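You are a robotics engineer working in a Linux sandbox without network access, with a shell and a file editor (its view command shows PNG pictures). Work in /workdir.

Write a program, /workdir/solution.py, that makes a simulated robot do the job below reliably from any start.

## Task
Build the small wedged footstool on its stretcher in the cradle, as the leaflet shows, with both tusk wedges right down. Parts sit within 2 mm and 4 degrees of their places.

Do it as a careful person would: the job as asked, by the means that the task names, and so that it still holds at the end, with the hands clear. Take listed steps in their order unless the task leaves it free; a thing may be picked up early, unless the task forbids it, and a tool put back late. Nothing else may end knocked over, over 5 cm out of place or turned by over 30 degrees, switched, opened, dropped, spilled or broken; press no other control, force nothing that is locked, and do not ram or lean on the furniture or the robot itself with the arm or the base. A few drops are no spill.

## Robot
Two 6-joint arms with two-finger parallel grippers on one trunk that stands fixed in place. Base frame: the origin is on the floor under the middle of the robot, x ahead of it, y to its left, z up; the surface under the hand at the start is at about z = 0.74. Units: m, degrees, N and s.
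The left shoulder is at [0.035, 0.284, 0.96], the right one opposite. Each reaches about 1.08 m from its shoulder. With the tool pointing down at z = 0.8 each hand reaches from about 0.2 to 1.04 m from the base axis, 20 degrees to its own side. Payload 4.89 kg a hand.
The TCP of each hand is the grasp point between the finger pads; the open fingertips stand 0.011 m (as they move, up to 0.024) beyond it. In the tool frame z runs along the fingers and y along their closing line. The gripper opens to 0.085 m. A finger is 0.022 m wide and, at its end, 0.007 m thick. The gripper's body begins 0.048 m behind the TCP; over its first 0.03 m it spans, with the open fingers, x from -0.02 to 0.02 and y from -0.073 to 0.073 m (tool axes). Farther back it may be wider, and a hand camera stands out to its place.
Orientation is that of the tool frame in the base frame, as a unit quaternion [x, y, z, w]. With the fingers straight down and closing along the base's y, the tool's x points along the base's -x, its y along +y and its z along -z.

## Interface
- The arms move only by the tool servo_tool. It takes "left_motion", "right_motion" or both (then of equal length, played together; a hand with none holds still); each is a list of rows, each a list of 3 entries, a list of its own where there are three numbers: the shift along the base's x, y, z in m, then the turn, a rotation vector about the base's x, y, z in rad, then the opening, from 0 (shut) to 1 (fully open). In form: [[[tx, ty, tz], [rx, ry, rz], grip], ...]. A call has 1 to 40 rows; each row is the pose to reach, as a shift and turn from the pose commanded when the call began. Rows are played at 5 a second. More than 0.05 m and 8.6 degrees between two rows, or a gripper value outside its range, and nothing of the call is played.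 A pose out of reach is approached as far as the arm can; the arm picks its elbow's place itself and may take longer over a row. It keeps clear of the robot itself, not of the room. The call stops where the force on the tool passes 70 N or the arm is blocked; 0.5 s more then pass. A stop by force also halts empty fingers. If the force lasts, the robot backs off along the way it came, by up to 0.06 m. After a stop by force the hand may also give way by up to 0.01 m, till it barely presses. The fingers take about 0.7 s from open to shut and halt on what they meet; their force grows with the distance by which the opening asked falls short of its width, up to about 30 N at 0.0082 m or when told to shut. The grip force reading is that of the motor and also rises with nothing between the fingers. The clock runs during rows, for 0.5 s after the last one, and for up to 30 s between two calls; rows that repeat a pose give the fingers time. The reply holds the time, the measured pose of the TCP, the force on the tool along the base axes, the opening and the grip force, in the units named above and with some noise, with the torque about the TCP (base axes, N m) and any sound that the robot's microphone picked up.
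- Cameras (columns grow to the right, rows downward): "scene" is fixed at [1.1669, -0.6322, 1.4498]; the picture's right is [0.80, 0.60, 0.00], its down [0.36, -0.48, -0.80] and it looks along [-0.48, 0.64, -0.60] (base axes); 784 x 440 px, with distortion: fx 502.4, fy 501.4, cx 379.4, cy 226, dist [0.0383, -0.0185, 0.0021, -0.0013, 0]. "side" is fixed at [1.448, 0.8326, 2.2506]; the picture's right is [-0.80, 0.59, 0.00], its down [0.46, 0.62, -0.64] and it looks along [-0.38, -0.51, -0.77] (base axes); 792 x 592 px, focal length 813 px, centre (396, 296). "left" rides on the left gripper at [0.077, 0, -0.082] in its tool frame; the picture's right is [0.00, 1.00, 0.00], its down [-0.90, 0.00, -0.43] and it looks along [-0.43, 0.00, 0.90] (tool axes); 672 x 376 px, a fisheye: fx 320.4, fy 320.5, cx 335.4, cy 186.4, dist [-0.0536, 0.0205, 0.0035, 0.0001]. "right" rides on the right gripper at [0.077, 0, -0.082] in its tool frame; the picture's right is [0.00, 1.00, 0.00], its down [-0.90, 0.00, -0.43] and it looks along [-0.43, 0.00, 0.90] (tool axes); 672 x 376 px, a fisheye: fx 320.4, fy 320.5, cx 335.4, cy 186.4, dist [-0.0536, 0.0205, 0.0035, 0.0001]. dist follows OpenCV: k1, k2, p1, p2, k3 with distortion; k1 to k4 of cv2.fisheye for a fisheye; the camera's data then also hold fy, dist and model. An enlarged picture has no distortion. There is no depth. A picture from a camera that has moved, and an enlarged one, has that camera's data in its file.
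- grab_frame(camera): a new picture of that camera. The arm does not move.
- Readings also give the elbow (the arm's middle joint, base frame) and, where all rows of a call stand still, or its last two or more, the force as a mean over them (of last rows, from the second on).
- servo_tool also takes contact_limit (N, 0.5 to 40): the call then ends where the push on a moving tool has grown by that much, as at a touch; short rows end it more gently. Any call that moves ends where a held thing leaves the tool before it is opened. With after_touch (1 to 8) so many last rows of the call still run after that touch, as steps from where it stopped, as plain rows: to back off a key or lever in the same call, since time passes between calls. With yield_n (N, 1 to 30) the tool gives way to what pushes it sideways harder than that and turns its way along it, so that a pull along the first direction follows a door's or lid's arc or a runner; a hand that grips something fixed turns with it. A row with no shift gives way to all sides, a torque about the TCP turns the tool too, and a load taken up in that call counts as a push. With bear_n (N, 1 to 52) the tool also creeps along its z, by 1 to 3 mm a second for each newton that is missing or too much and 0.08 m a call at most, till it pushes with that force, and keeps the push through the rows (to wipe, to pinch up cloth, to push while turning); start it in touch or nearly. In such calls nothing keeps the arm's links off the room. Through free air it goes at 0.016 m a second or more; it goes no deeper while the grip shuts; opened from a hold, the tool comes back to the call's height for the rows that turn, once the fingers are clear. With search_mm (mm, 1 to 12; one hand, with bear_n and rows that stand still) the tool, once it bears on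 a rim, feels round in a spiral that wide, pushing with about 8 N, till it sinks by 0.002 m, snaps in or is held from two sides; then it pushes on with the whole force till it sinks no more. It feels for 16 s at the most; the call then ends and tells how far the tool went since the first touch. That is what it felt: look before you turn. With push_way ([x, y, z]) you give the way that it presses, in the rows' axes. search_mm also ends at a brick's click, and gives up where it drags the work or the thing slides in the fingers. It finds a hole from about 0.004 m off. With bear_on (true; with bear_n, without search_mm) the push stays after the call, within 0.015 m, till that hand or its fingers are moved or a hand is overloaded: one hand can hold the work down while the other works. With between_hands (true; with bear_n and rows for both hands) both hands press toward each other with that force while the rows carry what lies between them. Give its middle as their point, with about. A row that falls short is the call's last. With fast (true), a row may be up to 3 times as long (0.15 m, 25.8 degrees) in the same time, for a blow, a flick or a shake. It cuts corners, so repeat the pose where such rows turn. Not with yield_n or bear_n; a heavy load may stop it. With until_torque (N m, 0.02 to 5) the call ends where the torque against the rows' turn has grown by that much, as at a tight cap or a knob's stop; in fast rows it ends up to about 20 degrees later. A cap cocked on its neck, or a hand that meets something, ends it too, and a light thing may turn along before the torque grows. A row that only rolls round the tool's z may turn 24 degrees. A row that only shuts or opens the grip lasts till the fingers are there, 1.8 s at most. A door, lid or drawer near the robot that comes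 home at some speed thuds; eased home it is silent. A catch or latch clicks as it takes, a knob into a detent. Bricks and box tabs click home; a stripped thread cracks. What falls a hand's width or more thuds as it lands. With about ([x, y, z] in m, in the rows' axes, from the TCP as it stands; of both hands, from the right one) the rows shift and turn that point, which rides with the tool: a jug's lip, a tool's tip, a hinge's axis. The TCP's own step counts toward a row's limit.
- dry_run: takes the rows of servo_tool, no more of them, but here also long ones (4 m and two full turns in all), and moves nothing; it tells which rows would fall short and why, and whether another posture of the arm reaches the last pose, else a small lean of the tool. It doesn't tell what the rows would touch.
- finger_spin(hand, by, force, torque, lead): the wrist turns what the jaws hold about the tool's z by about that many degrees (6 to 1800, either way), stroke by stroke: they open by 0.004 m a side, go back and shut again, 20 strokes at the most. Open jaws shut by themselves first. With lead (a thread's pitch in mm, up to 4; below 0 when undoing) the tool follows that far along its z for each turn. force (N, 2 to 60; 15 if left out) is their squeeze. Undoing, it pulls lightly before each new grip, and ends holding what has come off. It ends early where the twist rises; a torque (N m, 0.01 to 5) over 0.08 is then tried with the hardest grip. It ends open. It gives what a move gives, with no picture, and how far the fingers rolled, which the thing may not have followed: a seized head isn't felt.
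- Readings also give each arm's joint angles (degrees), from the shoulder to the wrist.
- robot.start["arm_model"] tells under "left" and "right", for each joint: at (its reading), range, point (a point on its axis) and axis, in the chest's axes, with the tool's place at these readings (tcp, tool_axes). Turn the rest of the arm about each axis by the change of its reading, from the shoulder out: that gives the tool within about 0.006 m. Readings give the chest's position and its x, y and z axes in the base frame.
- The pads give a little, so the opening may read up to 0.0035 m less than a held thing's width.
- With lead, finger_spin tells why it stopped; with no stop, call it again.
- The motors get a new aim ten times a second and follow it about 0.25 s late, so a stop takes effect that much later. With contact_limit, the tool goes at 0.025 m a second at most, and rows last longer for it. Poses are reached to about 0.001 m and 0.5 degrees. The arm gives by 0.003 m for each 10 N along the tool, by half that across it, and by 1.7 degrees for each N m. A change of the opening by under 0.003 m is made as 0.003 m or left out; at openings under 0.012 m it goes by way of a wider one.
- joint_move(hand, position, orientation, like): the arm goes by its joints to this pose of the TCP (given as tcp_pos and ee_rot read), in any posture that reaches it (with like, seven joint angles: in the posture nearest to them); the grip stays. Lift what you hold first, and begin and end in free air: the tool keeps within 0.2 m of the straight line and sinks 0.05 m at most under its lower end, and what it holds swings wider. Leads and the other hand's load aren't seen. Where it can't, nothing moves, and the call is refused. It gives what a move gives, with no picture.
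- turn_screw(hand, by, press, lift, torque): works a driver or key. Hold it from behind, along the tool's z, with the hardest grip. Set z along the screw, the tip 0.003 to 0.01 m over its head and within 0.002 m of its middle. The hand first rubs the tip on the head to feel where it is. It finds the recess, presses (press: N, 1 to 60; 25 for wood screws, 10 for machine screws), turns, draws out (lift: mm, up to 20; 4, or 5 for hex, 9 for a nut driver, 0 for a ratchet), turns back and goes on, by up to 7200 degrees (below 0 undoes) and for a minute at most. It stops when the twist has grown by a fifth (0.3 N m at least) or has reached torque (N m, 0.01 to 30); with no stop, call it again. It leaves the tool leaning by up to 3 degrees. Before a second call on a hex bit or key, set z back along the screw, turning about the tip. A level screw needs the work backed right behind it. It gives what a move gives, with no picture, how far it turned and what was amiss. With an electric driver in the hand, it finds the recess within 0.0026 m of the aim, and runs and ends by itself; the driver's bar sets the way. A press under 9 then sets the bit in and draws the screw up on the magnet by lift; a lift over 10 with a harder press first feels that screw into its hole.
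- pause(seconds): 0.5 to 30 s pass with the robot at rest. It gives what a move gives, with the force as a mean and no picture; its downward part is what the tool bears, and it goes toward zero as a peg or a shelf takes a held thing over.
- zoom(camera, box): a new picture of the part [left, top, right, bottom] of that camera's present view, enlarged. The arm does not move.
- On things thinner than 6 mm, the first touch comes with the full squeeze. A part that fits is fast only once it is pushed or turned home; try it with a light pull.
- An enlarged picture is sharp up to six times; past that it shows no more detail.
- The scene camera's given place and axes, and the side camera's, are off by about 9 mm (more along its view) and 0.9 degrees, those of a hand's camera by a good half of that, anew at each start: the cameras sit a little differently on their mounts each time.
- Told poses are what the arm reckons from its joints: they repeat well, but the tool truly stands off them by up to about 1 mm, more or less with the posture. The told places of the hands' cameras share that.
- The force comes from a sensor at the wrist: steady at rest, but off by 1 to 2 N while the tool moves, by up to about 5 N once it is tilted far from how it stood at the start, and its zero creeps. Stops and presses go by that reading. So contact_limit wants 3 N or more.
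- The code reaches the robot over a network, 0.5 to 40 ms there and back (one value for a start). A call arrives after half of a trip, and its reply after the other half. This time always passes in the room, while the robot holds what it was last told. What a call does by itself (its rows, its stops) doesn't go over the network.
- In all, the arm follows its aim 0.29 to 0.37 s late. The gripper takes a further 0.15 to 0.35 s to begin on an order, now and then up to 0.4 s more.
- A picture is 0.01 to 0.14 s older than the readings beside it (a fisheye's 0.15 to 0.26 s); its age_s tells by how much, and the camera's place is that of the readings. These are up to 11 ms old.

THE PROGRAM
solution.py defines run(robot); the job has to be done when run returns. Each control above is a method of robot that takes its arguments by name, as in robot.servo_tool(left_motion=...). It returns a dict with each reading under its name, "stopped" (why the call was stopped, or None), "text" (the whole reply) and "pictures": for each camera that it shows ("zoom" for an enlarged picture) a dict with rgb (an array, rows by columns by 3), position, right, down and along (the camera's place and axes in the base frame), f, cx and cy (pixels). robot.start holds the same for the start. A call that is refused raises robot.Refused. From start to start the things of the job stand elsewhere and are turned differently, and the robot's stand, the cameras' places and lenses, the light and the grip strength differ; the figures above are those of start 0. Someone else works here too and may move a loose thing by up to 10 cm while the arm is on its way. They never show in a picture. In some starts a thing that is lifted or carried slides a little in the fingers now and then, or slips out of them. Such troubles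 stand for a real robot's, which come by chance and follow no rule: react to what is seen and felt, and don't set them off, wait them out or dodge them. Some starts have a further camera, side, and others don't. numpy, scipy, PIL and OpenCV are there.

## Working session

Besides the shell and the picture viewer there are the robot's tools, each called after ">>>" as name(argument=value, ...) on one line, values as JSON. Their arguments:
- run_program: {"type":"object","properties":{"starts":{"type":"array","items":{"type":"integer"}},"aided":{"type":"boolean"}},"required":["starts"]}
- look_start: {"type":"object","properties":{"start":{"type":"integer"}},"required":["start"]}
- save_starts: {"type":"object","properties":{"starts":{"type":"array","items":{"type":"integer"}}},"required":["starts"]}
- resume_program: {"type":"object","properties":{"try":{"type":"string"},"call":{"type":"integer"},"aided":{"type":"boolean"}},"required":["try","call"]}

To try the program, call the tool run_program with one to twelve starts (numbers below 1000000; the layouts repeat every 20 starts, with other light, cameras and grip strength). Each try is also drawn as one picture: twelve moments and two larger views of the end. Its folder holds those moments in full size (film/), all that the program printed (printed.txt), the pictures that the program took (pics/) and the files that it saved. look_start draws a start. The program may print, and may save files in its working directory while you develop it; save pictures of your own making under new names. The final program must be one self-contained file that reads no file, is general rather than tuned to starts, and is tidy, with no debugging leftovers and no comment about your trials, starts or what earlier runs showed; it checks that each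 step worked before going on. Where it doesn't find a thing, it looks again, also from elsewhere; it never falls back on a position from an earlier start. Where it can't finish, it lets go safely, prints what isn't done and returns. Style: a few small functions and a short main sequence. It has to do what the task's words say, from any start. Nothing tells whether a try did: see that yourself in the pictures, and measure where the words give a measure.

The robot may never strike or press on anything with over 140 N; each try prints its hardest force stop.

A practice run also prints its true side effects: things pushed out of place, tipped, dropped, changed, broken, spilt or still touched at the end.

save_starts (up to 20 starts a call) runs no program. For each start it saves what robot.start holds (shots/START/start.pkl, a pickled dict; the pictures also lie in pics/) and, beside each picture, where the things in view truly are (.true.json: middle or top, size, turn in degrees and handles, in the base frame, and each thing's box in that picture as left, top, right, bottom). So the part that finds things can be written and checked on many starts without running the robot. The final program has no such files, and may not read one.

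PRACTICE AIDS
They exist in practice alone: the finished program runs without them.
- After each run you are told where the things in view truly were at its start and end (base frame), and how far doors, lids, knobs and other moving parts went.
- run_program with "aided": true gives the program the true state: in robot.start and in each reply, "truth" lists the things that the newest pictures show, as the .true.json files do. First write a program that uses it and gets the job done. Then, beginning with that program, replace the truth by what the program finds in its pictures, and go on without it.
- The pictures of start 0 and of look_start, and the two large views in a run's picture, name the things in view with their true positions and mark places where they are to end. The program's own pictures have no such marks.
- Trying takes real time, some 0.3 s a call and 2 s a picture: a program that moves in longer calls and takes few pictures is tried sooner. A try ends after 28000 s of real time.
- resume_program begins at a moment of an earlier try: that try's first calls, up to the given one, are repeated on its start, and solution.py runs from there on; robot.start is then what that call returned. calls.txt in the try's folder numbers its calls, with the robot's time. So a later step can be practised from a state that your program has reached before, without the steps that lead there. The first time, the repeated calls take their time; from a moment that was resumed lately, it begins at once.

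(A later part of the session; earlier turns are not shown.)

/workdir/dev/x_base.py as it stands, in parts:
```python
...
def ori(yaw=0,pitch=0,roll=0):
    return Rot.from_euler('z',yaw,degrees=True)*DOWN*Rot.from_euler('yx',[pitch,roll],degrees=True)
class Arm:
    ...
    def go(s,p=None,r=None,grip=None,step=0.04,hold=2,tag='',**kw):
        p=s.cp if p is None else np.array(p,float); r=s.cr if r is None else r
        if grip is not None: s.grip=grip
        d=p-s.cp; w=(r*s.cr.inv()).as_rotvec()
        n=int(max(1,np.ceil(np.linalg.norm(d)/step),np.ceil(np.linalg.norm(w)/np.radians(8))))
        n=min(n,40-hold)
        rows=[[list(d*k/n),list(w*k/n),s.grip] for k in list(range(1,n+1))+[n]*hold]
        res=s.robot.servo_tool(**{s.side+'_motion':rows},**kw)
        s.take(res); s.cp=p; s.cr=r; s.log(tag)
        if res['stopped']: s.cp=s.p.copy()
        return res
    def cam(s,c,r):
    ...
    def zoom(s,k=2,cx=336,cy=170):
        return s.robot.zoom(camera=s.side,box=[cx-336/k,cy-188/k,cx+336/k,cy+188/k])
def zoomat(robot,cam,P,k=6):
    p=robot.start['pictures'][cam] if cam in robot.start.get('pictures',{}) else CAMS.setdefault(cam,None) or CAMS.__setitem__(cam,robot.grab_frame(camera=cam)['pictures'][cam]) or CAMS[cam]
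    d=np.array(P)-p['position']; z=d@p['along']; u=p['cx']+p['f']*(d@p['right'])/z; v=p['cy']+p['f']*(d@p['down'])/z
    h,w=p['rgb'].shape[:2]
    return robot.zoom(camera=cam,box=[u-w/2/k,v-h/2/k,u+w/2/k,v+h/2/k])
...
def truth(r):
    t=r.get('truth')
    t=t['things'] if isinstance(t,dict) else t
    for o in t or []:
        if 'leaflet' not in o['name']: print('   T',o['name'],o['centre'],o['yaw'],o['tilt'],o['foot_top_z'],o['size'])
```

```bash
cd /workdir; cut -c1-330 runs/003_start0/printed.txt | head -32; cut -c1-330 runs/003_start0/printed.txt | sed -n '33,135p' | sed -e 's/M \[.*gap//' 
```

```text
 right t 2.2 p [ 0.72   -0.2497  1.0997] err mm [ 0.   0.3 -0.3] deg [0. 0. 0.] F [ 0.1 -0.1 -0.5] M [ 0.    0.01 -0.01] gap 0.0852 0.1 None
dict_keys(['stopped', 'text', 'time_s', 'left_tcp_pos', 'left_ee_rot', 'left_wrist_force', 'left_mean force', 'left_moment', 'left_finger_gap', 'left_grip_force', 'left_joint angles', 'left_elbow', 'right_tcp_pos', 'right_ee_rot', 'right_wrist_force', 'right_mean force', 'right_moment', 'right_finger_gap', 'right_grip_force', 'r
time_s: 2.2
left_tcp_pos: [0.5237, 0.2003, 1.1112]
left_ee_rot: [0.0, 1.0, 0.0, 0.0]
left_wrist_force: [-0.2, 0.0, 0.1]
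left_mean force: [-0.15, -0.04, 0.12]
left_moment: [0.0, -0.02, 0.0]
left_finger_gap: 0.0852
left_grip_force: 0.0
left_joint angles: [10.2, 0.6, 0.0, 94.0, 94.6, 90.0, 10.3]
left_elbow: [0.0632, 0.4118, 1.3851]
right_tcp_pos: [0.72, -0.2497, 1.0997]
right_ee_rot: [0.0, 1.0, 0.0, 0.0]
right_wrist_force: [0.1, -0.1, -0.5]
right_mean force: [0.49, 0.2, -0.35]
right_moment: [0.0, 0.01, -0.01]
right_finger_gap: 0.0852
right_grip_force: 0.1
right_joint angles: [3.1, 24.5, 0.0, 66.2, 90.7, 90.0, 3.1]
right_elbow: [0.2358, -0.403, 1.3471]
right joints allow a turn about the tool's z of: [170.0, -170.0]
chest position: [-0.0, -0.0, 0.9599]
chest axes: [[1.0, 0.0, 0.0], [0.0, 1.0, 0.0], [0.0, 0.0, 1.0]]
dict_keys([])
 left t 4.5 p [0.7205 0.3001 1.1002] err mm [0.5 0.1 0.2] deg [0. 0. 0.] F [-0.2 -0.4  0. ] M [ 0.05 -0.03 -0.01] gap 0.0852 0.1 None
{'position': array([ 0.6428, -0.2503,  1.181 ]), 'right': array([ 0.0018,  1.    , -0.0017]), 'down': array([ 0.9029, -0.0009,  0.4299]), 'along': array([ 0.4299, -0.0023, -0.9029]), 'f': 156.7, 'cx': 335.8, 'cy': 335.8, 'age_s': 0.194, 'rgb': (672, 672, 3)}
0.49 times; it has an f, cx and cy of its own
dict_keys(['stopped', 'text', '0.49 times; it has an f, cx and cy of its own', 'truth', 'pictures'])
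 right t 5.7 p [ 0.7198 -0.2499  1.0997] err mm [-0.2  0.1 -0.3] deg [0. 0. 0.] F [-0.1 -0.2 -0.7] M [ 0.02  0.   -0.03] gap 0.0852 0.0 None
 right t 7.4 p [ 0.645  -0.2953  1.0929] err mm [-0.2 -0.3  0.1] deg [0. 0. 0.] F [ 0.2  0.3 -0.8] M [-0.05  0.04 -0.02] gap 0.0852 0.1 None
 right t 9.0 p [ 0.6451 -0.2952  0.9927] err mm [-0.1 -0.2 -0.1] deg [0. 0. 0.] F [1.  0.8 0. ] M [-0.14  0.14  0.  ] gap 0.0852 0.1 None
[-0.9, 15.7, 0.0, 94.3, 110.0, 90.0, -0.9]
 right t 10.2 p [ 0.6451 -0.2952  1.    ] err mm [-0.1 -0.2  0. ] deg [0. 0. 0.] F [ 0.3 -0.1 -1. ]  0.0852 0.0 None
 right t 13.7 p [ 0.6792 -0.3797  1.0721] err mm [-0.8  0.3  0.4] deg [ 0.03 -0.17  0.05] F [-0.1 -1.6  0.2]  0.0852 0.0 None
 right t 15.3 p [ 0.6799 -0.3799  0.9717] err mm [-0.1  0.1  0. ] deg [ 0.03 -0.17  0.05] F [ 0.  -1.1  0.5]  0.0852 0.0 None
[-16.4, 19.9, 0.0, 92.7, 106.9, 70.8, -107.4]
 right t 16.5 p [ 0.6797 -0.3797  1.0001] err mm [-0.3  0.3  0.1] deg [ 0.03 -0.17  0.05] F [ 0.1 -1.   0. ]  0.0852 0.0 None
 right t 18.8 p [ 0.6195 -0.3547  1.072 ] err mm [-0.4  0.4  0.3] deg [-0.05 -0.35  0.11] F [-0.2  0.   0.1]  0.0852 0.2 None
 right t 20.4 p [ 0.6196 -0.3549  0.9717] err mm [-0.3  0.2  0. ] deg [-0.07 -0.36  0.21] F [-0.2 -0.1  0.8]  0.0852 0.1 None
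[-14.8, 6.4, 0.0, 114.6, 131.6, 72.8, -58.4]
 right t 21.6 p [ 0.6198 -0.355   1.0003] err mm [-0.1  0.1  0.3] deg [-0.07 -0.36  0.21] F [-0.4 -0.2 -0.1]  0.0852 0.0 None
 right t 25.1 p [ 0.7402 -0.3549  1.0717] err mm [0.1 0.2 0. ] deg [-0.22 -0.09  0.01] F [ 1.  -1.1 -0.3]  0.0852 0.1 None
 right t 26.7 p [ 0.74   -0.3552  0.9716] err mm [-0.1 -0.1 -0.1] deg [-0.11 -0.13 -0.01] F [ 0.5 -1.  -0.6]  0.0852 0.1 None
[-9.9, 35.4, 0.0, 66.3, 85.2, 78.8, -146.5]
 right t 27.9 p [ 0.7398 -0.355   1.0003] err mm [-0.3  0.1  0.3] deg [-0.22 -0.09  0.01] F [ 0.8 -1.7 -0.7]  0.0852 0.1 None
 right t 29.8 p [ 0.858  -0.3083  0.9959] err mm [-0.4  0.1  0.4] deg [ 0.2  -0.02 -0.01] F [ 0.  -0.4  0.2]  0.0852 0.1 None
 right t 31.4 p [ 0.8582 -0.3083  0.8956] err mm [-0.2  0.1  0.1] deg [ 0.2  -0.02 -0.01] F [ 1.  -0.7  0.3]  0.0852 0.0 None
[-3.7, 52.4, 0.0, 48.3, 93.1, 83.2, -139.1]
 right t 33.0 p [ 0.8584 -0.3083  1.    ] err mm [0.  0.1 0. ] deg [ 0.2  -0.02 -0.01] F [ 0.5 -0.2 -0.1]  0.0852 0.2 None
 right t 35.3 p [ 0.8394 -0.2991  0.9988] err mm [-0.6 -0.1  0.2] deg [ 0.08 -0.08 -0.16] F [0.5 0.1 0.5]  0.0852 0.1 None
 right t 36.9 p [ 0.8394 -0.2992  0.899 ] err mm [-0.6 -0.2  0.4] deg [ 0.16 -0.   -0.16] F [0.3 0.3 0.2]  0.0852 0.1 None
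[-1.0, 45.5, 0.0, 61.9, 107.4, 89.9, -90.8]
 right t 38.5 p [ 0.8394 -0.2988  0.9998] err mm [-0.6  0.2 -0.2] deg [ 0.16 -0.   -0.16] F [0.7 0.3 0. ]  0.0852 0.0 None
 right t 42.0 p [ 0.856  -0.2901  0.9979] err mm [-0.8 -0.1  0.3] deg [ 0.13 -0.07  0.1 ] F [ 1.  -0.1 -0.1]  0.0852 0.1 None
 right t 43.6 p [ 0.8565 -0.2899  0.8976] err mm [-0.3  0.1  0. ] deg [0.01 0.06 0.11] F [ 0.5 -0.3 -0.3]  0.0852 0.0 None
[-0.3, 60.6, 0.0, 31.1, 76.7, 90.1, -0.4]
 right t 45.4 p [ 0.8555 -0.2899  0.9994] err mm [-1.3  0.1 -0.6] deg [ 0.13 -0.07  0.1 ] F [ 1.1 -0.5 -0.3]  0.0852 0.1 None
 right t 48.4 p [ 0.8281 -0.2578  0.9933] err mm [-0.2  0.1  0.4] deg [-0.17 -0.03 -0.04] F [-0.1  0.8 -0.8]  0.0852 0.0 None
 right t 50.0 p [ 0.8281 -0.2579  0.8924] err mm [-0.2 -0.  -0.5] deg [-0.17 -0.03 -0.04] F [-0.3  1.7 -0.3]  0.0852 0.1 None
[6.6, 45.1, 0.0, 65.8, 114.5, 104.7, 76.2]
 right t 51.7 p [ 0.8281 -0.2581  1.0001] err mm [-0.2 -0.2  0.1] deg [-0.08 -0.1  -0.03] F [-0.1  0.9 -0.1]  0.0852 0.0 None
 right t 53.7 p [ 0.6796 -0.2099  1.0717] err mm [-0.4  0.1  0. ] deg [-0.12  0.11  0.15] F [-0.4  1.6  0.2]  0.0852 0.1 None
 right t 55.3 p [ 0.6801 -0.2097  0.9719] err mm [0.1 0.3 0.2] deg [-0.12  0.11  0.15] F [0.  1.9 0.6]  0.0852 0.0 None
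[14.1, 28.4, 0.0, 80.4, 103.6, 109.5, 104.8]
 right t 56.6 p [ 0.6801 -0.2099  1.0002] err mm [0.1 0.1 0.2] deg [-0.12  0.11  0.15] F [-0.1  1.6 -0.7]  0.0852 0.0 None
 right t 59.9 p [ 0.7439 -0.0366  1.0739] err mm [-3.8 -6.6 -2.8] deg [-0.76 -1.09 -3.14] F [ 1.  -0.6 -0.3]  0.0852 0.0 None
 right t 61.6 p [ 0.7441 -0.0372  0.9735] err mm [-3.6 -7.2 -3.2] deg [-0.87 -0.98 -3.12] F [ 0.9 -0.4  0. ]  0.0852 0.0 None
[18.1, 52.2, 0.0, 36.1, 74.9, 85.8, 20.8]
 right t 62.8 p [ 0.7441 -0.037   0.997 ] err mm [-3.6 -7.  -3. ] deg [-0.87 -0.98 -3.12] F [ 0.7 -0.6 -0.5]  0.0852 0.0 None
 right t 65.1 p [ 0.7298 -0.1333  1.0253] err mm [-3.8 -6.9 -3.3] deg [ 0.91 -0.99 -3.16] F [ 0.1  0.6 -0.8]  0.0852 0.1 None
 right t 66.7 p [ 0.7304 -0.1334  0.9258] err mm [-3.2 -7.  -2.8] deg [ 0.86 -0.88 -3.16] F [ 0.3 -0.1  0.6]  0.0852 0.0 None
[12.3, 35.3, 0.0, 75.8, 112.2, 89.4, -29.4]
 right t 68.1 p [ 0.7302 -0.1333  0.9969] err mm [-3.4 -6.9 -3.1] deg [ 0.86 -0.88 -3.16] F [ 0.2  0.1 -0.4]  0.0852 0.1 None
 right t 70.6 p [ 0.7366 -0.1692  1.0167] err mm [-3.4 -7.  -2.9] deg [ 1.36  0.92 -3.38] F [-0.1 -1.2 -0.2]  0.0852 0.1 None
 right t 72.2 p [ 0.7365 -0.169   0.9165] err mm [-3.5 -6.8 -3.1] deg [ 1.36  0.92 -3.38] F [ 0.2 -0.9 -0.1]  0.0852 0.1 None
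[2.5, 33.0, 0.0, 83.7, 118.0, 68.7, -83.7]
 right t 73.8 p [ 0.7366 -0.1691  0.9972] err mm [-3.4 -6.9 -2.8] deg [ 0.87  1.2  -3.08] F [ 0.1 -0.8 -0.3]  0.0852 0.1 None
 right t 76.5 p [ 0.7853 -0.1149  1.0305] err mm [-3.6 -6.7 -3.1] deg [-0.46  1.28 -3.25] F [ 1.2 -1.1 -0.5]  0.0852 0.0 None
 right t 78.1 p [ 0.7852 -0.1151  0.9307] err mm [-3.7 -6.9 -2.9] deg [-0.43  1.39 -3.25] F [ 0.6 -1.1  0.1]  0.0852 0.1 None
[8.9, 54.0, 0.0, 39.6, 77.0, 76.9, -139.6]
 right t 79.7 p [ 0.7845 -0.1155  1.0662] err mm [ -4.4  -7.3 -33.8] deg [-0.4   1.15 -3.39] F [ 1.4 -1.5  0.2]  0.0852 0.0 None
 right t 84.6 p [ 0.7153 -0.3574  1.0657] err mm [ -4.7  -7.4 -34.3] deg [-0.11 -1.15 -3.44] F [-0.2  0.5 -0.2]  0.0852 0.0 None
 left t 85.8 p [0.7201 0.3    1.1003] err mm [0.1 0.  0.3] deg [0. 0. 0.] F [0.2 0.1 0.1]  0.0852 0.0 None
 left t 87.5 p [0.8144 0.2682 1.0493] err mm [-9.2  3.2  3.9] deg [ 0.11 -1.94 -0.02] F [ 0.7 -0.2  0. ]  0.0852 0.0 None
 left t 89.2 p [0.8136 0.2683 0.9494] err mm [-10.    3.3   4. ] deg [ 0.11 -1.94 -0.02] F [ 0.7 -0.2  0.5]  0.0852 0.1 None
[1.2, 54.2, 0.0, 35.5, 71.6, 89.7, 1.2]
 left t 90.6 p [0.814  0.2681 1.004 ] err mm [-9.6  3.1  4. ] deg [ 0.11 -1.94 -0.02] F [0.5 0.  0.3]  0.0852 0.0 None
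 left t 94.0 p [0.7951 0.3153 1.0641] err mm [-9.9  2.6  4.2] deg [-1.86 -0.08  0.16] F [ 0.  -0.2  0.3]  0.0852 0.0 None
 left t 95.7 p [0.7951 0.3153 0.9641] err mm [-9.9  2.6  4.2] deg [-1.86 -0.08  0.16] F [ 0.1 -0.2  0.3]  0.0852 0.1 None
[-2.9, 35.9, 0.0, 68.5, 104.4, 88.2, -92.8]
 left t 97.1 p [0.7955 0.3156 1.0044] err mm [-9.5  2.9  4.4] deg [-1.86 -0.08  0.16] F [ 0.2 -0.3 -0.2]  0.0852 0.0 None
 left t 99.5 p [0.8465 0.3107 1.0367] err mm [-9.5  2.9  4.1] deg [-1.    1.37  0.21] F [0.  0.  0.3]  0.0852 0.1 None
 left t 101.2 p [0.8464 0.3105 0.9369] err mm [-9.6  2.7  4.3] deg [-1.    1.37  0.21] F [ 0.5 -0.1  0. ]  0.0852 0.1 None
[-3.9, 50.6, 0.0, 45.2, 86.2, 83.2, -144.3]
 left t 102.6 p [0.8464 0.311  1.0041] err mm [-9.6  3.2  4.1] deg [-1.    1.37  0.21] F [ 0.4 -0.1  0. ]  0.0852 0.0 None
 left t 104.6 p [0.7011 0.3096 1.0828] err mm [-9.9  2.6  4.2] deg [-1.01  1.41  0.29] F [ 0.1 -0.1  0.7]  0.0852 0.1 None
 left t 106.3 p [0.7014 0.3098 0.9824] err mm [-9.6  2.8  3.8] deg [-1.01  1.41  0.29] F [0.5 0.1 0.5]  0.0852 0.1 None
[-5.7, 29.1, 0.0, 74.5, 89.8, 80.7, -146.5]
 left t 107.5 p [0.7014 0.3097 1.0046] err mm [-9.6  2.7  4.6] deg [-1.01  1.41  0.29] F [ 0.4 -0.3 -0.1]  0.0852 0.1 None
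 left t 109.7 p [0.7503 0.0798 1.0297] err mm [-9.6  3.1  4.2] deg [-1.11  1.32  0.07] F [ 0.3  0.  -0.1]  0.0852 0.1 None
 left t 111.4 p [0.7505 0.0797 0.9296] err mm [-9.4  3.   4.1] deg [-1.15  1.44  0.11] F [ 0.2 -0.2  0.1]  0.0852 0.0 None
[13.2, 44.4, 0.0, 58.1, 95.4, 80.6, -127.3]
 left t 112.8 p [0.7503 0.0798 1.0042] err mm [-9.6  3.1  4.2] deg [-1.11  1.32  0.07] F [ 0.3 -0.1  0.2]  0.0852 0.1 None
 left t 115.2 p [0.7304 0.0549 1.033 ] err mm [-9.6  3.2  4.3] deg [-1.89  0.   -0.  ] F [ 0.4  0.4 -0.2]  0.0852 0.0 None
 left t 116.9 p [0.7307 0.0549 0.9328] err mm [-9.3  3.2  4.1] deg [-1.89  0.   -0.  ] F [0.8 0.3 0. ]  0.0852 0.1 None
[20.9, 42.7, 0.0, 61.2, 101.1, 97.5, -68.9]
 left t 118.3 p [0.7304 0.055  1.0042] err mm [-9.6  3.3  4.2] deg [-1.89  0.   -0.  ] F [0.6 0.  0. ]  0.0852 0.1 None
 left t 120.9 p [0.7378 0.0588 1.0333] err mm [-9.4  2.9  4.6] deg [-0.98 -1.67  0.15] F [ 0.5 -0.3 -0.5]  0.0852 0.0 None
 left t 122.6 p [0.7381 0.0586 0.9333] err mm [-9.1  2.7  4.6] deg [-0.98 -1.67  0.15] F [ 0.8  0.3 -0.2]  0.0852 0.0 None
[18.5, 46.0, 0.0, 54.0, 92.2, 91.6, -11.3]
 left t 124.0 p [0.7374 0.0592 1.0042] err mm [-9.8  3.3  4.2] deg [-0.98 -1.67  0.15] F [ 0.6 -0.1 -0.5]  0.0852 0.1 None
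 left t 128.2 p [0.795  0.22   1.0641] err mm [-10.    2.7   4.2] deg [ 2.03 -0.24  0.16] F [ 0.6 -0.3  0.3]  0.0852 0.1 None
 left t 129.9 p [0.7955 0.22   0.9642] err mm [-9.5  2.7  4.3] deg [ 2.03 -0.24  0.16] F [0.9 0.  0.5]  0.0852 0.0 None
[5.7, 39.2, 0.0, 63.1, 102.3, 92.0, 95.8]
 left t 131.3 p [0.7952 0.2199 1.0039] err mm [-9.8  2.6  3.9] deg [ 2.03 -0.24  0.16] F [ 0.6 -0.1 -0.2]  0.0852 0.1 None
 left t 133.3 p [0.6452 0.2552 1.1005] err mm [-9.8  2.9  4. ] deg [ 1.56 -0.    0.  ] F [ 0.1 -0.5  0. ]  0.0852 0.0 None
 left t 135.0 p [0.6457 0.255  1.0005] err mm [-9.3  2.7  4. ] deg [ 1.56 -0.    0.  ] F [-0.2 -0.5  0.2]  0.0852 0.1 None
[-0.4, 15.6, 0.0, 93.6, 109.2, 81.6, 89.6]
 left t 136.6 p [0.6454 0.2553 1.1044] err mm [-9.6  3.   4.4] deg [ 1.56 -0.    0.  ] F [ 0.1 -0.3  0.2]  0.0852 0.1 None
 left t 140.1 p [0.7107 0.4024 1.1039] err mm [-9.3  2.4  3.9] deg [ 0.   -1.49 -0.11] F [ 0.1 -0.5  0.2]  0.0852 0.1 None
 right t 143.5 p [ 0.8355 -0.2674  0.9152] err mm [ -4.5  -7.4 -34.8] deg [ 0.89 -0.08 -3.56] F [ 0.4  0.4 -0.6]  0.0425 0.0 None
 right t 145.9 p [ 0.8355 -0.2676  0.794 ] err mm [ -4.5  -7.6 -34. ] deg [ 0.97 -0.16 -3.56] F [ 0.2  0.2 -0.2]  0.042 0.2 None
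 right t 148.3 p [ 0.8387 -0.2684  0.7952] err mm [ -1.3  -8.4 -32.8] deg [ 0.97 -0.49 -2.51] F [10.7 -1.   1.6]  0.0329 29.7 None
 right t 151.6 p [ 0.8341 -0.2653  0.8943] err mm [ -5.9  -5.3 -35.7] deg [ 1.62 -0.   -3.08] F [ -1.6   5.8 -20.3]  0.0319 29.7 None
   T stool end [0.673, -0.285, 0.898] 89.0 6 [0.823, 0.973] [0.018, 0.12, 0.148]
   T stool end [0.654, 0.268, 0.84] 179.0 6 [0.76, 0.92] [0.018, 0.12, 0.148]
   T tusk wedge [0.833, -0.316, 0.863] 89.0 6 [0.829, 0.898] [0.019, 0.016, 0.067]
   T tusk wedge [0.833, -0.256, 0.857] 89.0 6 [0.823, 0.891] [0.019, 0.016, 0.067]
   T stool seat [0.804, 0.265, 0.786] 89.0 6 [0.765, 0.806] [0.24, 0.124, 0.016]
   T footstool jig board [0.756, -0.027, 0.828] 89.0 6 [0.74, 0.915] [0.86, 0.34, 0.086]
   T stool stretcher [0.736, -0.022, 0.872] 89.0 6 [0.835, 0.91] [0.256, 0.024, 0.048]
 right t 152.7 p [ 0.8357 -0.2677  0.9061] err mm [ -4.3  -7.7 -53.9] deg [ 0.48 -1.07 33.37] F [ 0.7 -0.3 -0.2]  0.0 22.4 stopped in row 3 (right hand): the held thing left the tool; the commanded pose is now the measured one
   T stool end [0.673, -0.296, 0.826] 90.0 1 [0.752, 0.9] [0.018, 0.12, 0.148]
   T stool end [0.655, 0.258, 0.826] 180.0 0 [0.752, 0.9] [0.018, 0.12, 0.148]
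```

```bash
cd /workdir; cat > dev/sheet.py <<'E'
import cv2,numpy as np,sys,os
def sheet(ims,out,cols=4,w=490,h=None):
    t=[]
    h=h or int(w*max(i.shape[0]/i.shape[1] for _,i in ims))
    for n,i in ims:
        s=min(w/i.shape[1],h/i.shape[0]); i=cv2.resize(i,None,fx=s,fy=s,interpolation=cv2.INTER_AREA if s<1 else cv2.INTER_CUBIC)[:h,:w]
        c=np.zeros((h,w,3),np.uint8); c[:i.shape[0],:i.shape[1]]=i
        cv2.putText(c,n,(3,14),0,0.5,(0,255,255),1); t.append(c)
    while len(t)%cols: t.append(np.zeros((h,w,3),np.uint8))
    cv2.imwrite(out,np.vstack([np.hstack(t[i:i+cols]) for i in range(0,len(t),cols)]))
if __name__=='__main__':
    sheet([(os.path.basename(f)[:-4],cv2.imread(f)) for f in sys.argv[4:]],sys.argv[1],int(sys.argv[2]),int(sys.argv[3]))
E
ls runs/003_start0/pics/*.png | wc -l; python3 dev/sheet.py tmp/a.jpg 6 330 $(ls runs/003_start0/pics/*zoom.png | head -24); cat runs/003_start0/pics/00[2-7]_zoom.json
```

```text
36
{"position": [0.6428, -0.2503, 1.181], "right": [0.0018, 1.0, -0.0017], "down": [0.9029, -0.0009, 0.4299], "along": [0.4299, -0.0023, -0.9029], "f": 156.7, "cx": 335.8, "cy": 335.8, "age_s": 0.194}
```

View /workdir/tmp/a.jpg

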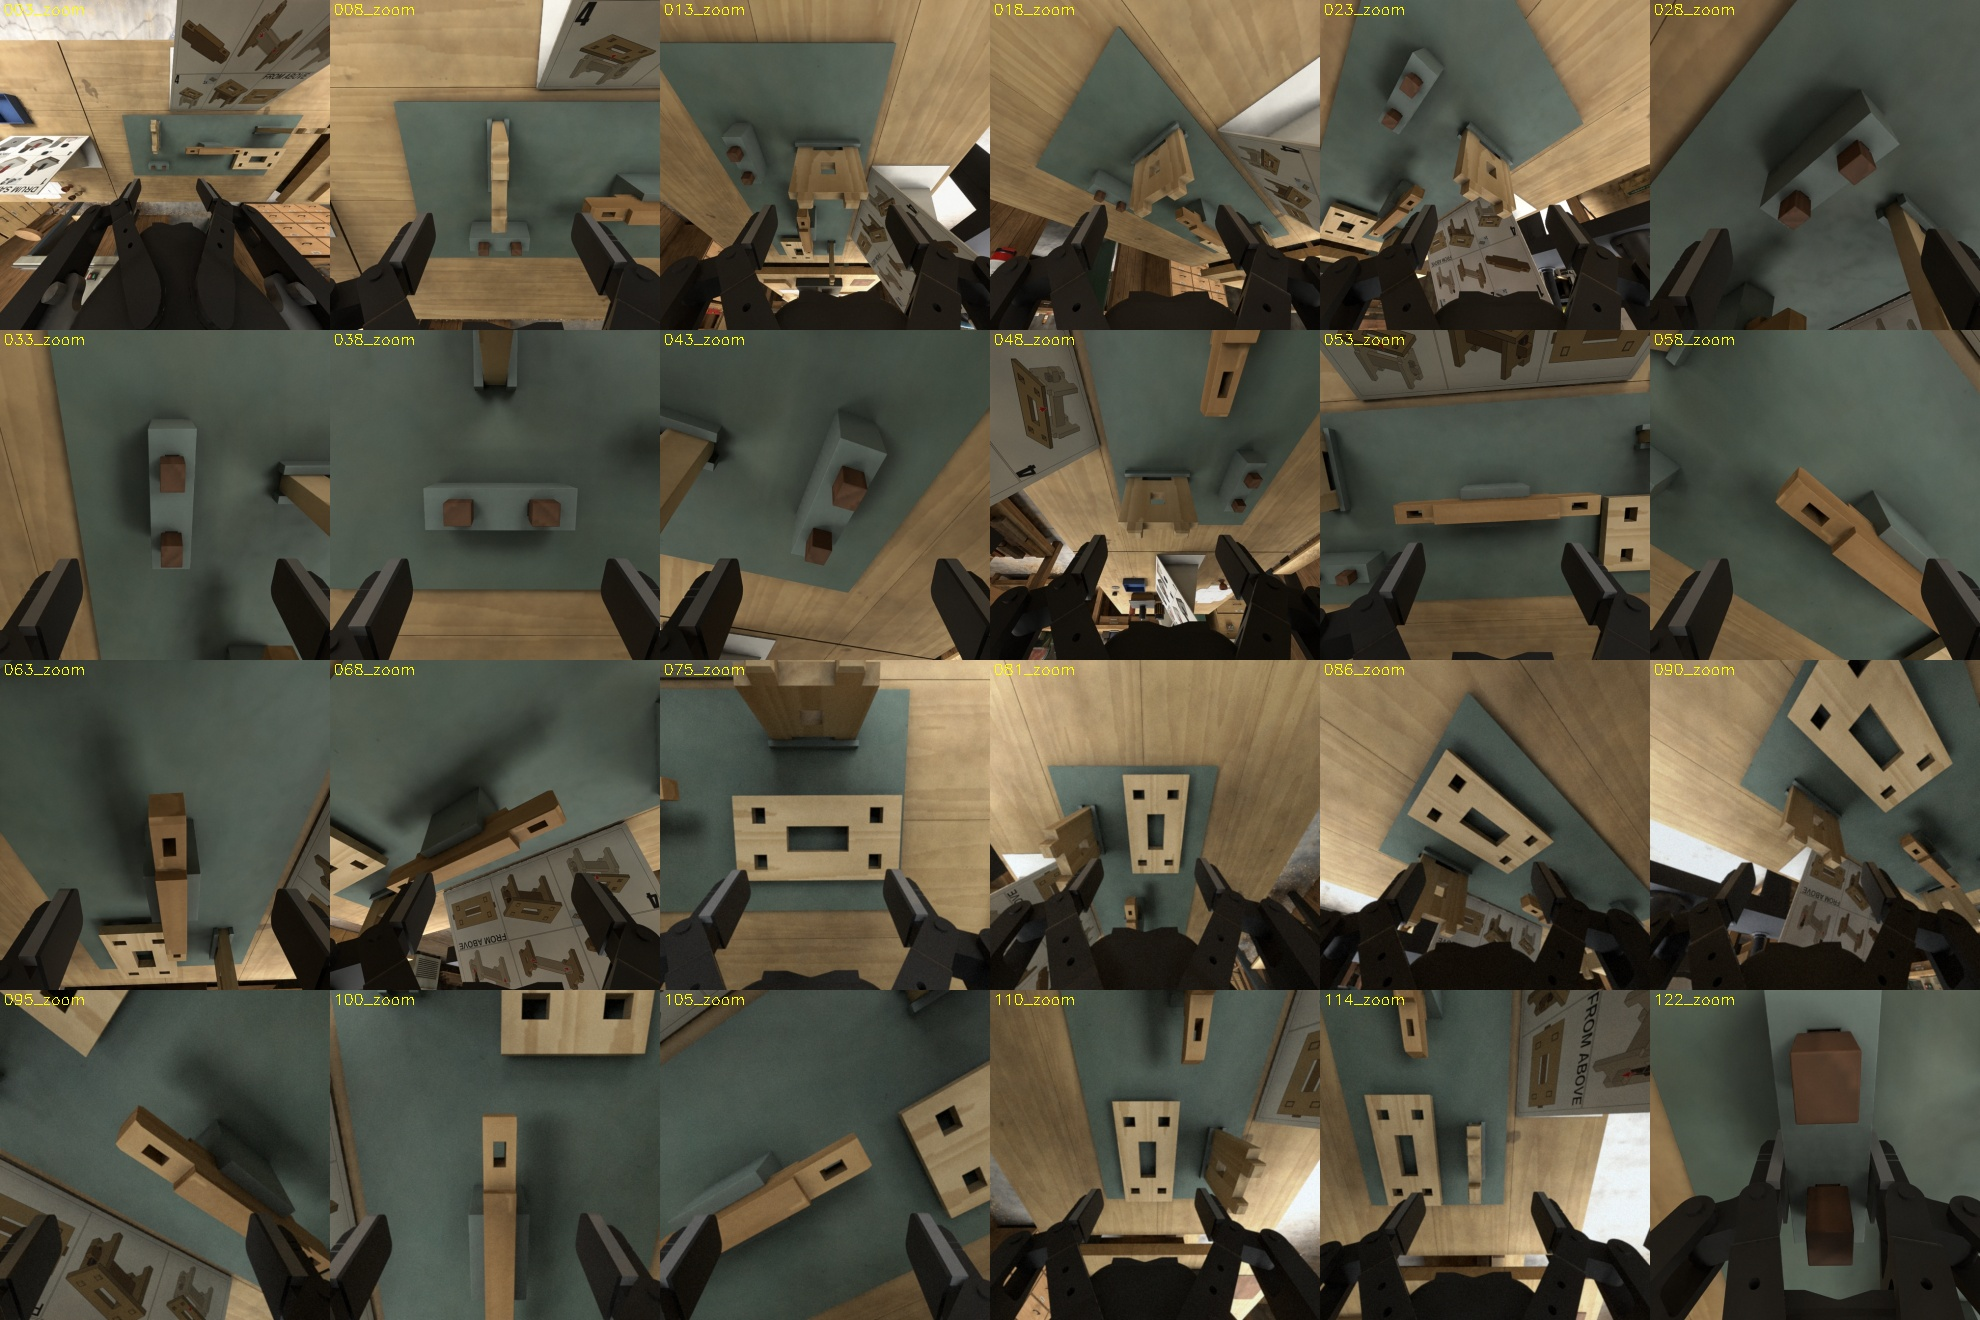

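```bash
cd /workdir; python3 - <<'E'
import re
s=open('dev/x_base.py').read()
s=s.replace("        if res['stopped']: s.cp=s.p.copy()\n","        if res['stopped'] or (np.linalg.norm(s.p-s.cp)>0.002 and np.linalg.norm(s.f)<4):\n            s.cp=s.p.copy(); s.cr=s.r; print('RESYNC',[l for l in res['text'].split('\\n') if not l.startswith(('left_','right_','chest','time'))])\n")
open('dev/x_base.py','w').write(s)
import pickle,numpy as np
from scipy.spatial.transform import Rotation as Rot
np.set_printoptions(precision=4,suppress=True,linewidth=200)
for s in range(8):
    d=pickle.load(open(f'shots/{s}/start.pkl','rb'))
    for h in ['left','right']:
        p=d['pictures'][h]; m=d['arm_model'][h]; R=np.array(m['tool_axes']).T
        print(s,h,R.T@(p['position']-d[h+'_tcp_pos']),R.T@p['right'],R.T@p['along'],p['f'],p['cx'],p['cy'],p['dist'])
E
cat dev/x_base.py > solution.py; cat >> solution.py <<'E'
def zat(robot,A,P,k):
    d=A.r.inv().apply(np.array(P)-A.p)-[0.077,0,-0.082]
    x,y,z=d[1],d@[-0.903,0,-0.43],d@[-0.43,0,0.903]
    th=np.arctan2(np.hypot(x,y),z); s=320*th*(1-0.0536*th**2)/np.hypot(x,y)
    u,v=335.4+x*s,186.4+y*s
    r=robot.zoom(camera=A.side,box=[u-k,v-k,u+k,v+k]); print(r['text'],{k:(v if k!='rgb' else v.shape) for k,v in r['pictures']['zoom'].items()},u,v); return r
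def run(robot):
    L=Arm(robot,'left'); R=Arm(robot,'right')
    R.go([0.72,-0.25,1.1]); L.go([0.72,0.3,1.1])
    R.go([0.84,-0.26,0.95],ori(90),grip=0.5)
    R.go([0.84,-0.26,0.828],step=0.02)
    zat(robot,R,R.p+[0,0,-0.015],90)
    R.go(grip=0,hold=5); zat(robot,R,R.p+[0,0,-0.015],90)
    zoomat(robot,'side',[0.84,-0.26,0.85]); zoomat(robot,'scene',[0.84,-0.26,0.85],4)
    R.go([0.84,-0.26,0.93],step=0.01)
    truth(zat(robot,R,R.p+[0,0,-0.04],90)); robot.grab_frame(camera='right')
    zoomat(robot,'side',[0.84,-0.26,0.91]); zoomat(robot,'scene',[0.84,-0.26,0.90],6)
    R.go([0.74,-0.1,1.06],ori(90))
    L.go([0.74,0.2,1.1],ori(-90,-30))
    L.go([0.74,0.03,1.0],ori(-90,-55))
    truth(zat(robot,L,R.p+[0,0,-0.03],90));zat(robot,L,R.p+[0,0,0.03],180)
    R.go([0.74,-0.1,1.06],ori(0))
    truth(zat(robot,L,R.p+[0,0,-0.03],90));zat(robot,L,R.p+[0,0,0.03],180)
    R.go([0.74,-0.1,1.06],ori(-45))
    truth(zat(robot,L,R.p+[0,0,-0.03],90))
    zoomat(robot,'side',[0.74,-0.05,1.08],3);zoomat(robot,'scene',[0.74,-0.05,1.08],2)
    R.go([0.84,-0.26,0.93],ori(90))
    R.go([0.84,-0.26,0.829],step=0.01,contact_limit=6)
    R.go(grip=0.6,hold=4)
    R.go([0.84,-0.26,0.93]); R.go([0.68,-0.295,0.98],ori(0))
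    R.go([0.68,-0.295,0.872],step=0.02,contact_limit=6); zat(robot,R,R.p+[0,0,-0.015],120)
    R.go(grip=0,hold=5)
    zoomat(robot,'side',[0.68,-0.295,0.88],5); zoomat(robot,'scene',[0.68,-0.295,0.88],3)
    R.go([0.68,-0.295,1.08],step=0.02); truth(robot.grab_frame(camera='right'));  zat(robot,R,R.p+[0,0,-0.06],170)
    R.go([0.74,-0.13,1.08])
    truth(zat(robot,L,R.p+[0,0,-0.05],120))
    R.go([0.74,-0.13,1.08],ori(90))
    truth(zat(robot,L,R.p+[0,0,-0.05],140))
    R.go([0.74,-0.13,1.08],ori(40))
    truth(zat(robot,L,R.p+[0,0,-0.05],140))
    print(robot.pause(seconds=1)['text'])
E
```

```text
0 left [ 0.077   0.0001 -0.0808] [-0.0012  1.      0.0013] [-0.4302 -0.0017  0.9028] 320.4 335.4 186.4 [-0.0536  0.0205  0.0035  0.0001]
0 right [ 0.0774 -0.0004 -0.0817] [-0.0011  1.      0.0016] [-0.4305 -0.0019  0.9026] 320.4 335.4 186.4 [-0.0536  0.0205  0.0035  0.0001]
1 left [ 0.0774  0.     -0.0804] [-0.0007  1.     -0.0008] [-0.4312  0.0005  0.9023] 320.4 335.4 186.4 [-0.0536  0.0205  0.0035  0.0001]
1 right [ 0.0772 -0.0001 -0.0816] [-0.0009  1.     -0.0012] [-0.4313  0.0007  0.9023] 320.4 335.4 186.4 [-0.0536  0.0205  0.0035  0.0001]
2 left [ 0.077   0.     -0.0804] [-0.0003  1.     -0.0008] [-0.4293  0.0006  0.9032] 320.4 335.4 186.4 [-0.0536  0.0205  0.0035  0.0001]
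2 right [ 0.0771 -0.0004 -0.0813] [-0.0007  1.     -0.0008] [-0.4294  0.0004  0.9031] 320.4 335.4 186.4 [-0.0536  0.0205  0.0035  0.0001]
3 left [ 0.0774 -0.     -0.0803] [0.0006 1.     0.0008] [-0.4315 -0.0005  0.9021] 320.4 335.4 186.4 [-0.0536  0.0205  0.0035  0.0001]
3 right [ 0.077  -0.0004 -0.0816] [0.0005 1.     0.0006] [-0.4316 -0.0003  0.9021] 320.4 335.4 186.4 [-0.0536  0.0205  0.0035  0.0001]
4 left [ 0.0769  0.0003 -0.0802] [0.0008 1.     0.0011] [-0.4302 -0.0005  0.9027] 320.4 335.4 186.4 [-0.0536  0.0205  0.0035  0.0001]
4 right [ 0.0773 -0.0006 -0.0812] [0.0009 1.     0.0011] [-0.43   -0.0006  0.9028] 320.4 335.4 186.4 [-0.0536  0.0205  0.0035  0.0001]
5 left [ 0.0773  0.     -0.0805] [-0.001   1.      0.0002] [-0.4318 -0.0006  0.902 ] 320.4 335.4 186.4 [-0.0536  0.0205  0.0035  0.0001]
5 right [ 0.0774 -0.0005 -0.0815] [-0.0011  1.      0.0002] [-0.4316 -0.0006  0.9021] 320.4 335.4 186.4 [-0.0536  0.0205  0.0035  0.0001]
6 left [ 0.0773  0.0003 -0.08  ] [-0.0003  1.      0.0005] [-0.4298 -0.0006  0.9029] 320.4 335.4 186.4 [-0.0536  0.0205  0.0035  0.0001]
6 right [ 0.0774 -0.0004 -0.0813] [-0.0004  1.      0.0004] [-0.4298 -0.0005  0.903 ] 320.4 335.4 186.4 [-0.0536  0.0205  0.0035  0.0001]
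7 left [ 0.0771  0.0001 -0.0805] [-0.0001  1.      0.0009] [-0.4293 -0.0009  0.9032] 320.4 335.4 186.4 [-0.0536  0.0205  0.0035  0.0001]
7 right [ 0.0771 -0.0005 -0.0812] [0.     1.     0.0012] [-0.4295 -0.0011  0.9031] 320.4 335.4 186.4 [-0.0536  0.0205  0.0035  0.0001]
```

>>> run_program(starts=[0], aided=true)

```text
start 0: the program crashed; ended at 24 s after 18 calls; force stops 0; side effects: footstool tusk1 is still touched; picture: runs/004_start0/film.png
truly, at the start (base frame, m): stool end middle [0.68, -0.295, 0.826], turned 90.0 degrees; stool end middle [0.655, 0.26, 0.826], turned -180.0 degrees; tusk wedge middle [0.84, -0.32, 0.788], turned 90.0 degrees; tusk wedge middle [0.84, -0.26, 0.788], turned 90.0 degrees; stool seat middle [0.805, 0.265, 0.772], turned 90.0 degrees; footstool leaflet middle [0.475, -0.025, 0.873], turned 90.0 degrees; stool stretcher middle [0.74, -0.03, 0.828], turned 90.0 degrees
truly, at the end (base frame, m): stool end middle [0.68, -0.295, 0.826], turned 90.0 degrees; stool end middle [0.655, 0.26, 0.826], turned -180.0 degrees; tusk wedge middle [0.84, -0.32, 0.788], turned 90.0 degrees; tusk wedge middle [0.74, -0.101, 1.021], turned 90.0 degrees; stool seat middle [0.805, 0.265, 0.772], turned 90.0 degrees; stool stretcher middle [0.74, -0.03, 0.828], turned 90.0 degrees; footstool jig board middle [0.76, -0.03, 0.783], turned 90.0 degrees; footstool leaflet middle [0.475, -0.025, 0.873], turned 90.0 degrees
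06,  0.4307, -0.9025]), 'f': 1038.0, 'cx': 336.1, 'cy': 62.7, 'age_s': 0.214, 'rgb': (672, 672, 3)} 335.34478578079256 258.65048044974594
 right t 16.1 p [ 0.8401 -0.26    0.9298] err mm [ 0.1  0.  -0.2] deg [ 0.08  0.08 -0.16] F [-0.1 -0.1 -0.7] M [ 0.   -0.01 -0.04] gap 0.0161 29.7 None
3.38 times; it has an f, cx and cy of its own {'position': array([ 0.84  , -0.3372,  1.011 ]), 'right': array([-1.    ,  0.0053,  0.002 ]), 'down': array([0.0056, 0.9024, 0.4308]), 'along': array([ 0.0004,  0.4308, -0.9024]), 'f': 1084.4, 'cx': 336.1, 'cy': 189.5, 'age_s': 0.203, 'rgb': (672, 672, 3)} 335.2741229167541 224.21408192611764
   T stool end [0.68, -0.295, 0.826] 90.0 0 [0.752, 0.9] [0.018, 0.12, 0.148]
   T stool end [0.655, 0.26, 0.826] -180.0 0 [0.752, 0.9] [0.018, 0.12, 0.148]
   T tusk wedge [0.84, -0.32, 0.788] 90.0 0 [0.755, 0.822] [0.019, 0.016, 0.067]
   T tusk wedge [0.84, -0.261, 0.89] 90.0 0 [0.857, 0.924] [0.019, 0.016, 0.067]
   T stool seat [0.805, 0.265, 0.772] 90.0 0 [0.764, 0.78] [0.24, 0.124, 0.016]
   T stool stretcher [0.74, -0.03, 0.828] 90.0 0 [0.804, 0.852] [0.256, 0.024, 0.048]
   T footstool jig board [0.76, -0.03, 0.783] 90.0 0 [0.74, 0.826] [0.86, 0.34, 0.086]
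 right t 18.4 p [ 0.7394 -0.0997  1.0607] err mm [-0.6  0.3  0.7] deg [ 0.08  0.08 -0.16] F [ 0.   0.4 -0.2] M [-0.07  0.   -0.02] gap 0.0161 29.7 None
 left t 21.9 p [0.7404 0.2    1.1003] err mm [0.4 0.  0.3] deg [-0.16 -0.27  0.24] F [-1.1 -0.5  0.7] M [ 0.13 -0.1   0.03] gap 0.0852 0.1 None
 left t 23.9 p [0.7395 0.0302 0.9999] err mm [-0.5  0.2 -0.1] deg [-0.02  0.    0.18] F [-1.7 -0.8  1.6] M [ 0.28 -0.12  0.14] gap 0.0852 0.1 None
Traceback (most recent call last):
  File "solution.py", line 65, in run
    truth(zat(robot,L,R.p+[0,0,-0.03],90));zat(robot,L,R.p+[0,0,0.03],180)
          ~~~^^^^^^^^^^^^^^^^^^^^^^^^^^^^
  File "solution.py", line 50, in zat
    r=robot.zoom(camera=A.side,box=[u-k,v-k,u+k,v+k]); print(r['text'],{k:(v if k!='rgb' else v.shape) for k,v in r['pictures']['zoom'].items()},u,v); return r
Refused: 390.2012441326701 is not a number from 0 to 376
```

```bash
cd /workdir; python3 - <<'E'
s=open('solution.py').read()
s=s.replace("    r=robot.zoom(camera=A.side","    v=np.clip(v,k,376-k)\n    r=robot.zoom(camera=A.side").replace("print(r['text'],{k:(v if k!='rgb' else v.shape) for k,v in r['pictures']['zoom'].items()},u,v)","print([r['pictures']['zoom'][q] for q in ('f','cx','cy')],u,v,k)")
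s=s.replace("L.go([0.74,0.03,1.0],ori(-90,-55))","L.go([0.74,0.0,1.06],ori(-90,-60))")
open('solution.py','w').write(s)
i=s.index('def zat'); j=s.index('def run(')
open('dev/x_base.py','a').write(s[i:j])
E
```

```text
(no output)
```

>>> run_program(starts=[0], aided=true)

```text
start 0: the program ran to its end; ended at 67 s after 46 calls; force stops 0; side effects: footstool end0 is still touched; picture: runs/005_start0/film.png
truly, at the start (base frame, m): stool end middle [0.68, -0.295, 0.826], turned 90.0 degrees; stool end middle [0.655, 0.26, 0.826], turned -180.0 degrees; tusk wedge middle [0.84, -0.32, 0.788], turned 90.0 degrees; tusk wedge middle [0.84, -0.26, 0.788], turned 90.0 degrees; stool seat middle [0.805, 0.265, 0.772], turned 90.0 degrees; footstool leaflet middle [0.475, -0.025, 0.873], turned 90.0 degrees; stool stretcher middle [0.74, -0.03, 0.828], turned 90.0 degrees
truly, at the end (base frame, m): stool end middle [0.74, -0.13, 1.034], turned 130.0 degrees; stool end middle [0.655, 0.26, 0.826], turned -180.0 degrees; tusk wedge middle [0.84, -0.32, 0.788], turned 90.0 degrees; tusk wedge middle [0.84, -0.26, 0.788], turned 90.0 degrees; stool seat middle [0.805, 0.265, 0.772], turned 90.0 degrees; stool stretcher middle [0.74, -0.03, 0.828], turned 90.0 degrees; footstool jig board middle [0.76, -0.03, 0.783], turned 90.0 degrees; footstool leaflet middle [0.475, -0.025, 0.873], turned 90.0 degrees
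03, 0.828] 90.0 0 [0.804, 0.852] [0.256, 0.024, 0.048]
   T footstool jig board [0.76, -0.03, 0.783] 90.0 0 [0.74, 0.826] [0.86, 0.34, 0.086]
 right t 63.4 p [ 0.7403 -0.1304  1.0801] err mm [ 0.3 -0.4  0.1] deg [-0.16  0.   -0.32] F [ 0.   0.5 -1.8] M [-0.08  0.01 -0.03] gap 0.018 29.5 None
[635.7, 333.9, 282.4] 336.08727801707107 205.71699558208908 140
   T stool end [0.74, -0.13, 1.034] 180.0 0 [0.96, 1.109] [0.018, 0.12, 0.148]
   T stool end [0.655, 0.26, 0.826] -180.0 0 [0.752, 0.9] [0.018, 0.12, 0.148]
   T tusk wedge [0.84, -0.32, 0.788] 90.0 0 [0.755, 0.822] [0.019, 0.016, 0.067]
   T tusk wedge [0.84, -0.26, 0.788] 90.0 0 [0.755, 0.822] [0.019, 0.016, 0.067]
   T stool seat [0.805, 0.265, 0.772] 90.0 0 [0.764, 0.78] [0.24, 0.124, 0.016]
   T stool stretcher [0.74, -0.03, 0.828] 90.0 0 [0.804, 0.852] [0.256, 0.024, 0.048]
   T footstool jig board [0.76, -0.03, 0.783] 90.0 0 [0.74, 0.826] [0.86, 0.34, 0.086]
 right t 65.8 p [ 0.7403 -0.1301  1.0797] err mm [ 0.3 -0.1 -0.3] deg [-0.04  0.11 -0.01] F [ 0.  -0.1 -1.5] M [-0.01  0.01  0.  ] gap 0.018 30.1 None
[636.2, 333.9, 283.8] 336.08549489807336 205.17574819553676 140
   T stool end [0.74, -0.13, 1.034] 130.0 0 [0.959, 1.108] [0.018, 0.12, 0.148]
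   T stool end [0.655, 0.26, 0.826] -180.0 0 [0.752, 0.9] [0.018, 0.12, 0.148]
   T tusk wedge [0.84, -0.32, 0.788] 90.0 0 [0.755, 0.822] [0.019, 0.016, 0.067]
   T tusk wedge [0.84, -0.26, 0.788] 90.0 0 [0.755, 0.822] [0.019, 0.016, 0.067]
   T stool seat [0.805, 0.265, 0.772] 90.0 0 [0.764, 0.78] [0.24, 0.124, 0.016]
   T stool stretcher [0.74, -0.03, 0.828] 90.0 0 [0.804, 0.852] [0.256, 0.024, 0.048]
   T footstool jig board [0.76, -0.03, 0.783] 90.0 0 [0.74, 0.826] [0.86, 0.34, 0.086]
time_s: 67.3
left_tcp_pos: [0.7398, 0.0003, 1.0603]
left_ee_rot: [0.614, 0.611, -0.353, 0.353]
left_wrist_force: [-1.9, -0.9, 1.7]
left_mean force: [-1.8, -1.07, 1.44]
left_moment: [0.29, -0.13, 0.16]
left_finger_gap: 0.0852
left_grip_force: 0.1
left_joint angles: [6.3, 34.1, 0.0, 78.2, 123.0, 30.6, -77.8]
left_elbow: [0.296, 0.387, 1.3119]
right_tcp_pos: [0.7403, -0.1301, 1.0797]
right_ee_rot: [-0.343, 0.939, 0.0, -0.001]
right_wrist_force: [0.3, 0.6, -1.5]
right_mean force: [0.5, 0.31, -1.6]
right_moment: [-0.11, 0.06, 0.0]
right_finger_gap: 0.018
right_grip_force: 29.5
right_joint angles: [12.7, 33.7, 0.0, 55.1, 88.7, 90.1, -27.4]
right_elbow: [0.2892, -0.361, 1.3139]
chest position: [-0.0, -0.0, 0.9599]
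chest axes: [[1.0, 0.0, 0.0], [0.0, 1.0, 0.0], [0.0, 0.0, 1.0]]
```

```bash
cd /workdir; grep -E '^\[' runs/005_start0/printed.txt; python3 dev/sheet.py tmp/a.jpg 6 330 $(ls runs/005_start0/pics/*.png | tail -n +5)
```

```text
[1038.0, 336.1, 62.7] 335.34503102917387 258.7357041395581 90
[1038.0, 336.1, 62.7] 335.34503102917387 258.7357041395581 90
[1084.4, 336.1, 188.8] 335.27470731175276 224.4259993394755 90
[1106.0, 336.8, 264.7] 335.2497360098439 204.4531843257252 90
[439.3, 335.8, 312.2] 335.4432514460743 196.0 180
[1105.2, 336.1, 262.6] 335.25165481130927 205.0676389025561 90
[439.3, 335.8, 312.2] 335.4450365752823 196.0 180
[1106.0, 336.3, 263.5] 335.2503787949661 204.75869893984589 90
[722.5, 335.5, 131.2] 335.4778207252702 256.0 120
[476.9, 335.4, 295.0] 335.6374473658005 202.76610423098947 170
[781.3, 335.0, 277.5] 335.6859133957653 205.31281093792987 120
[635.7, 333.9, 282.4] 336.08727801707107 205.71699558208908 140
[636.2, 333.9, 283.8] 336.08549489807336 205.17574819553676 140
```

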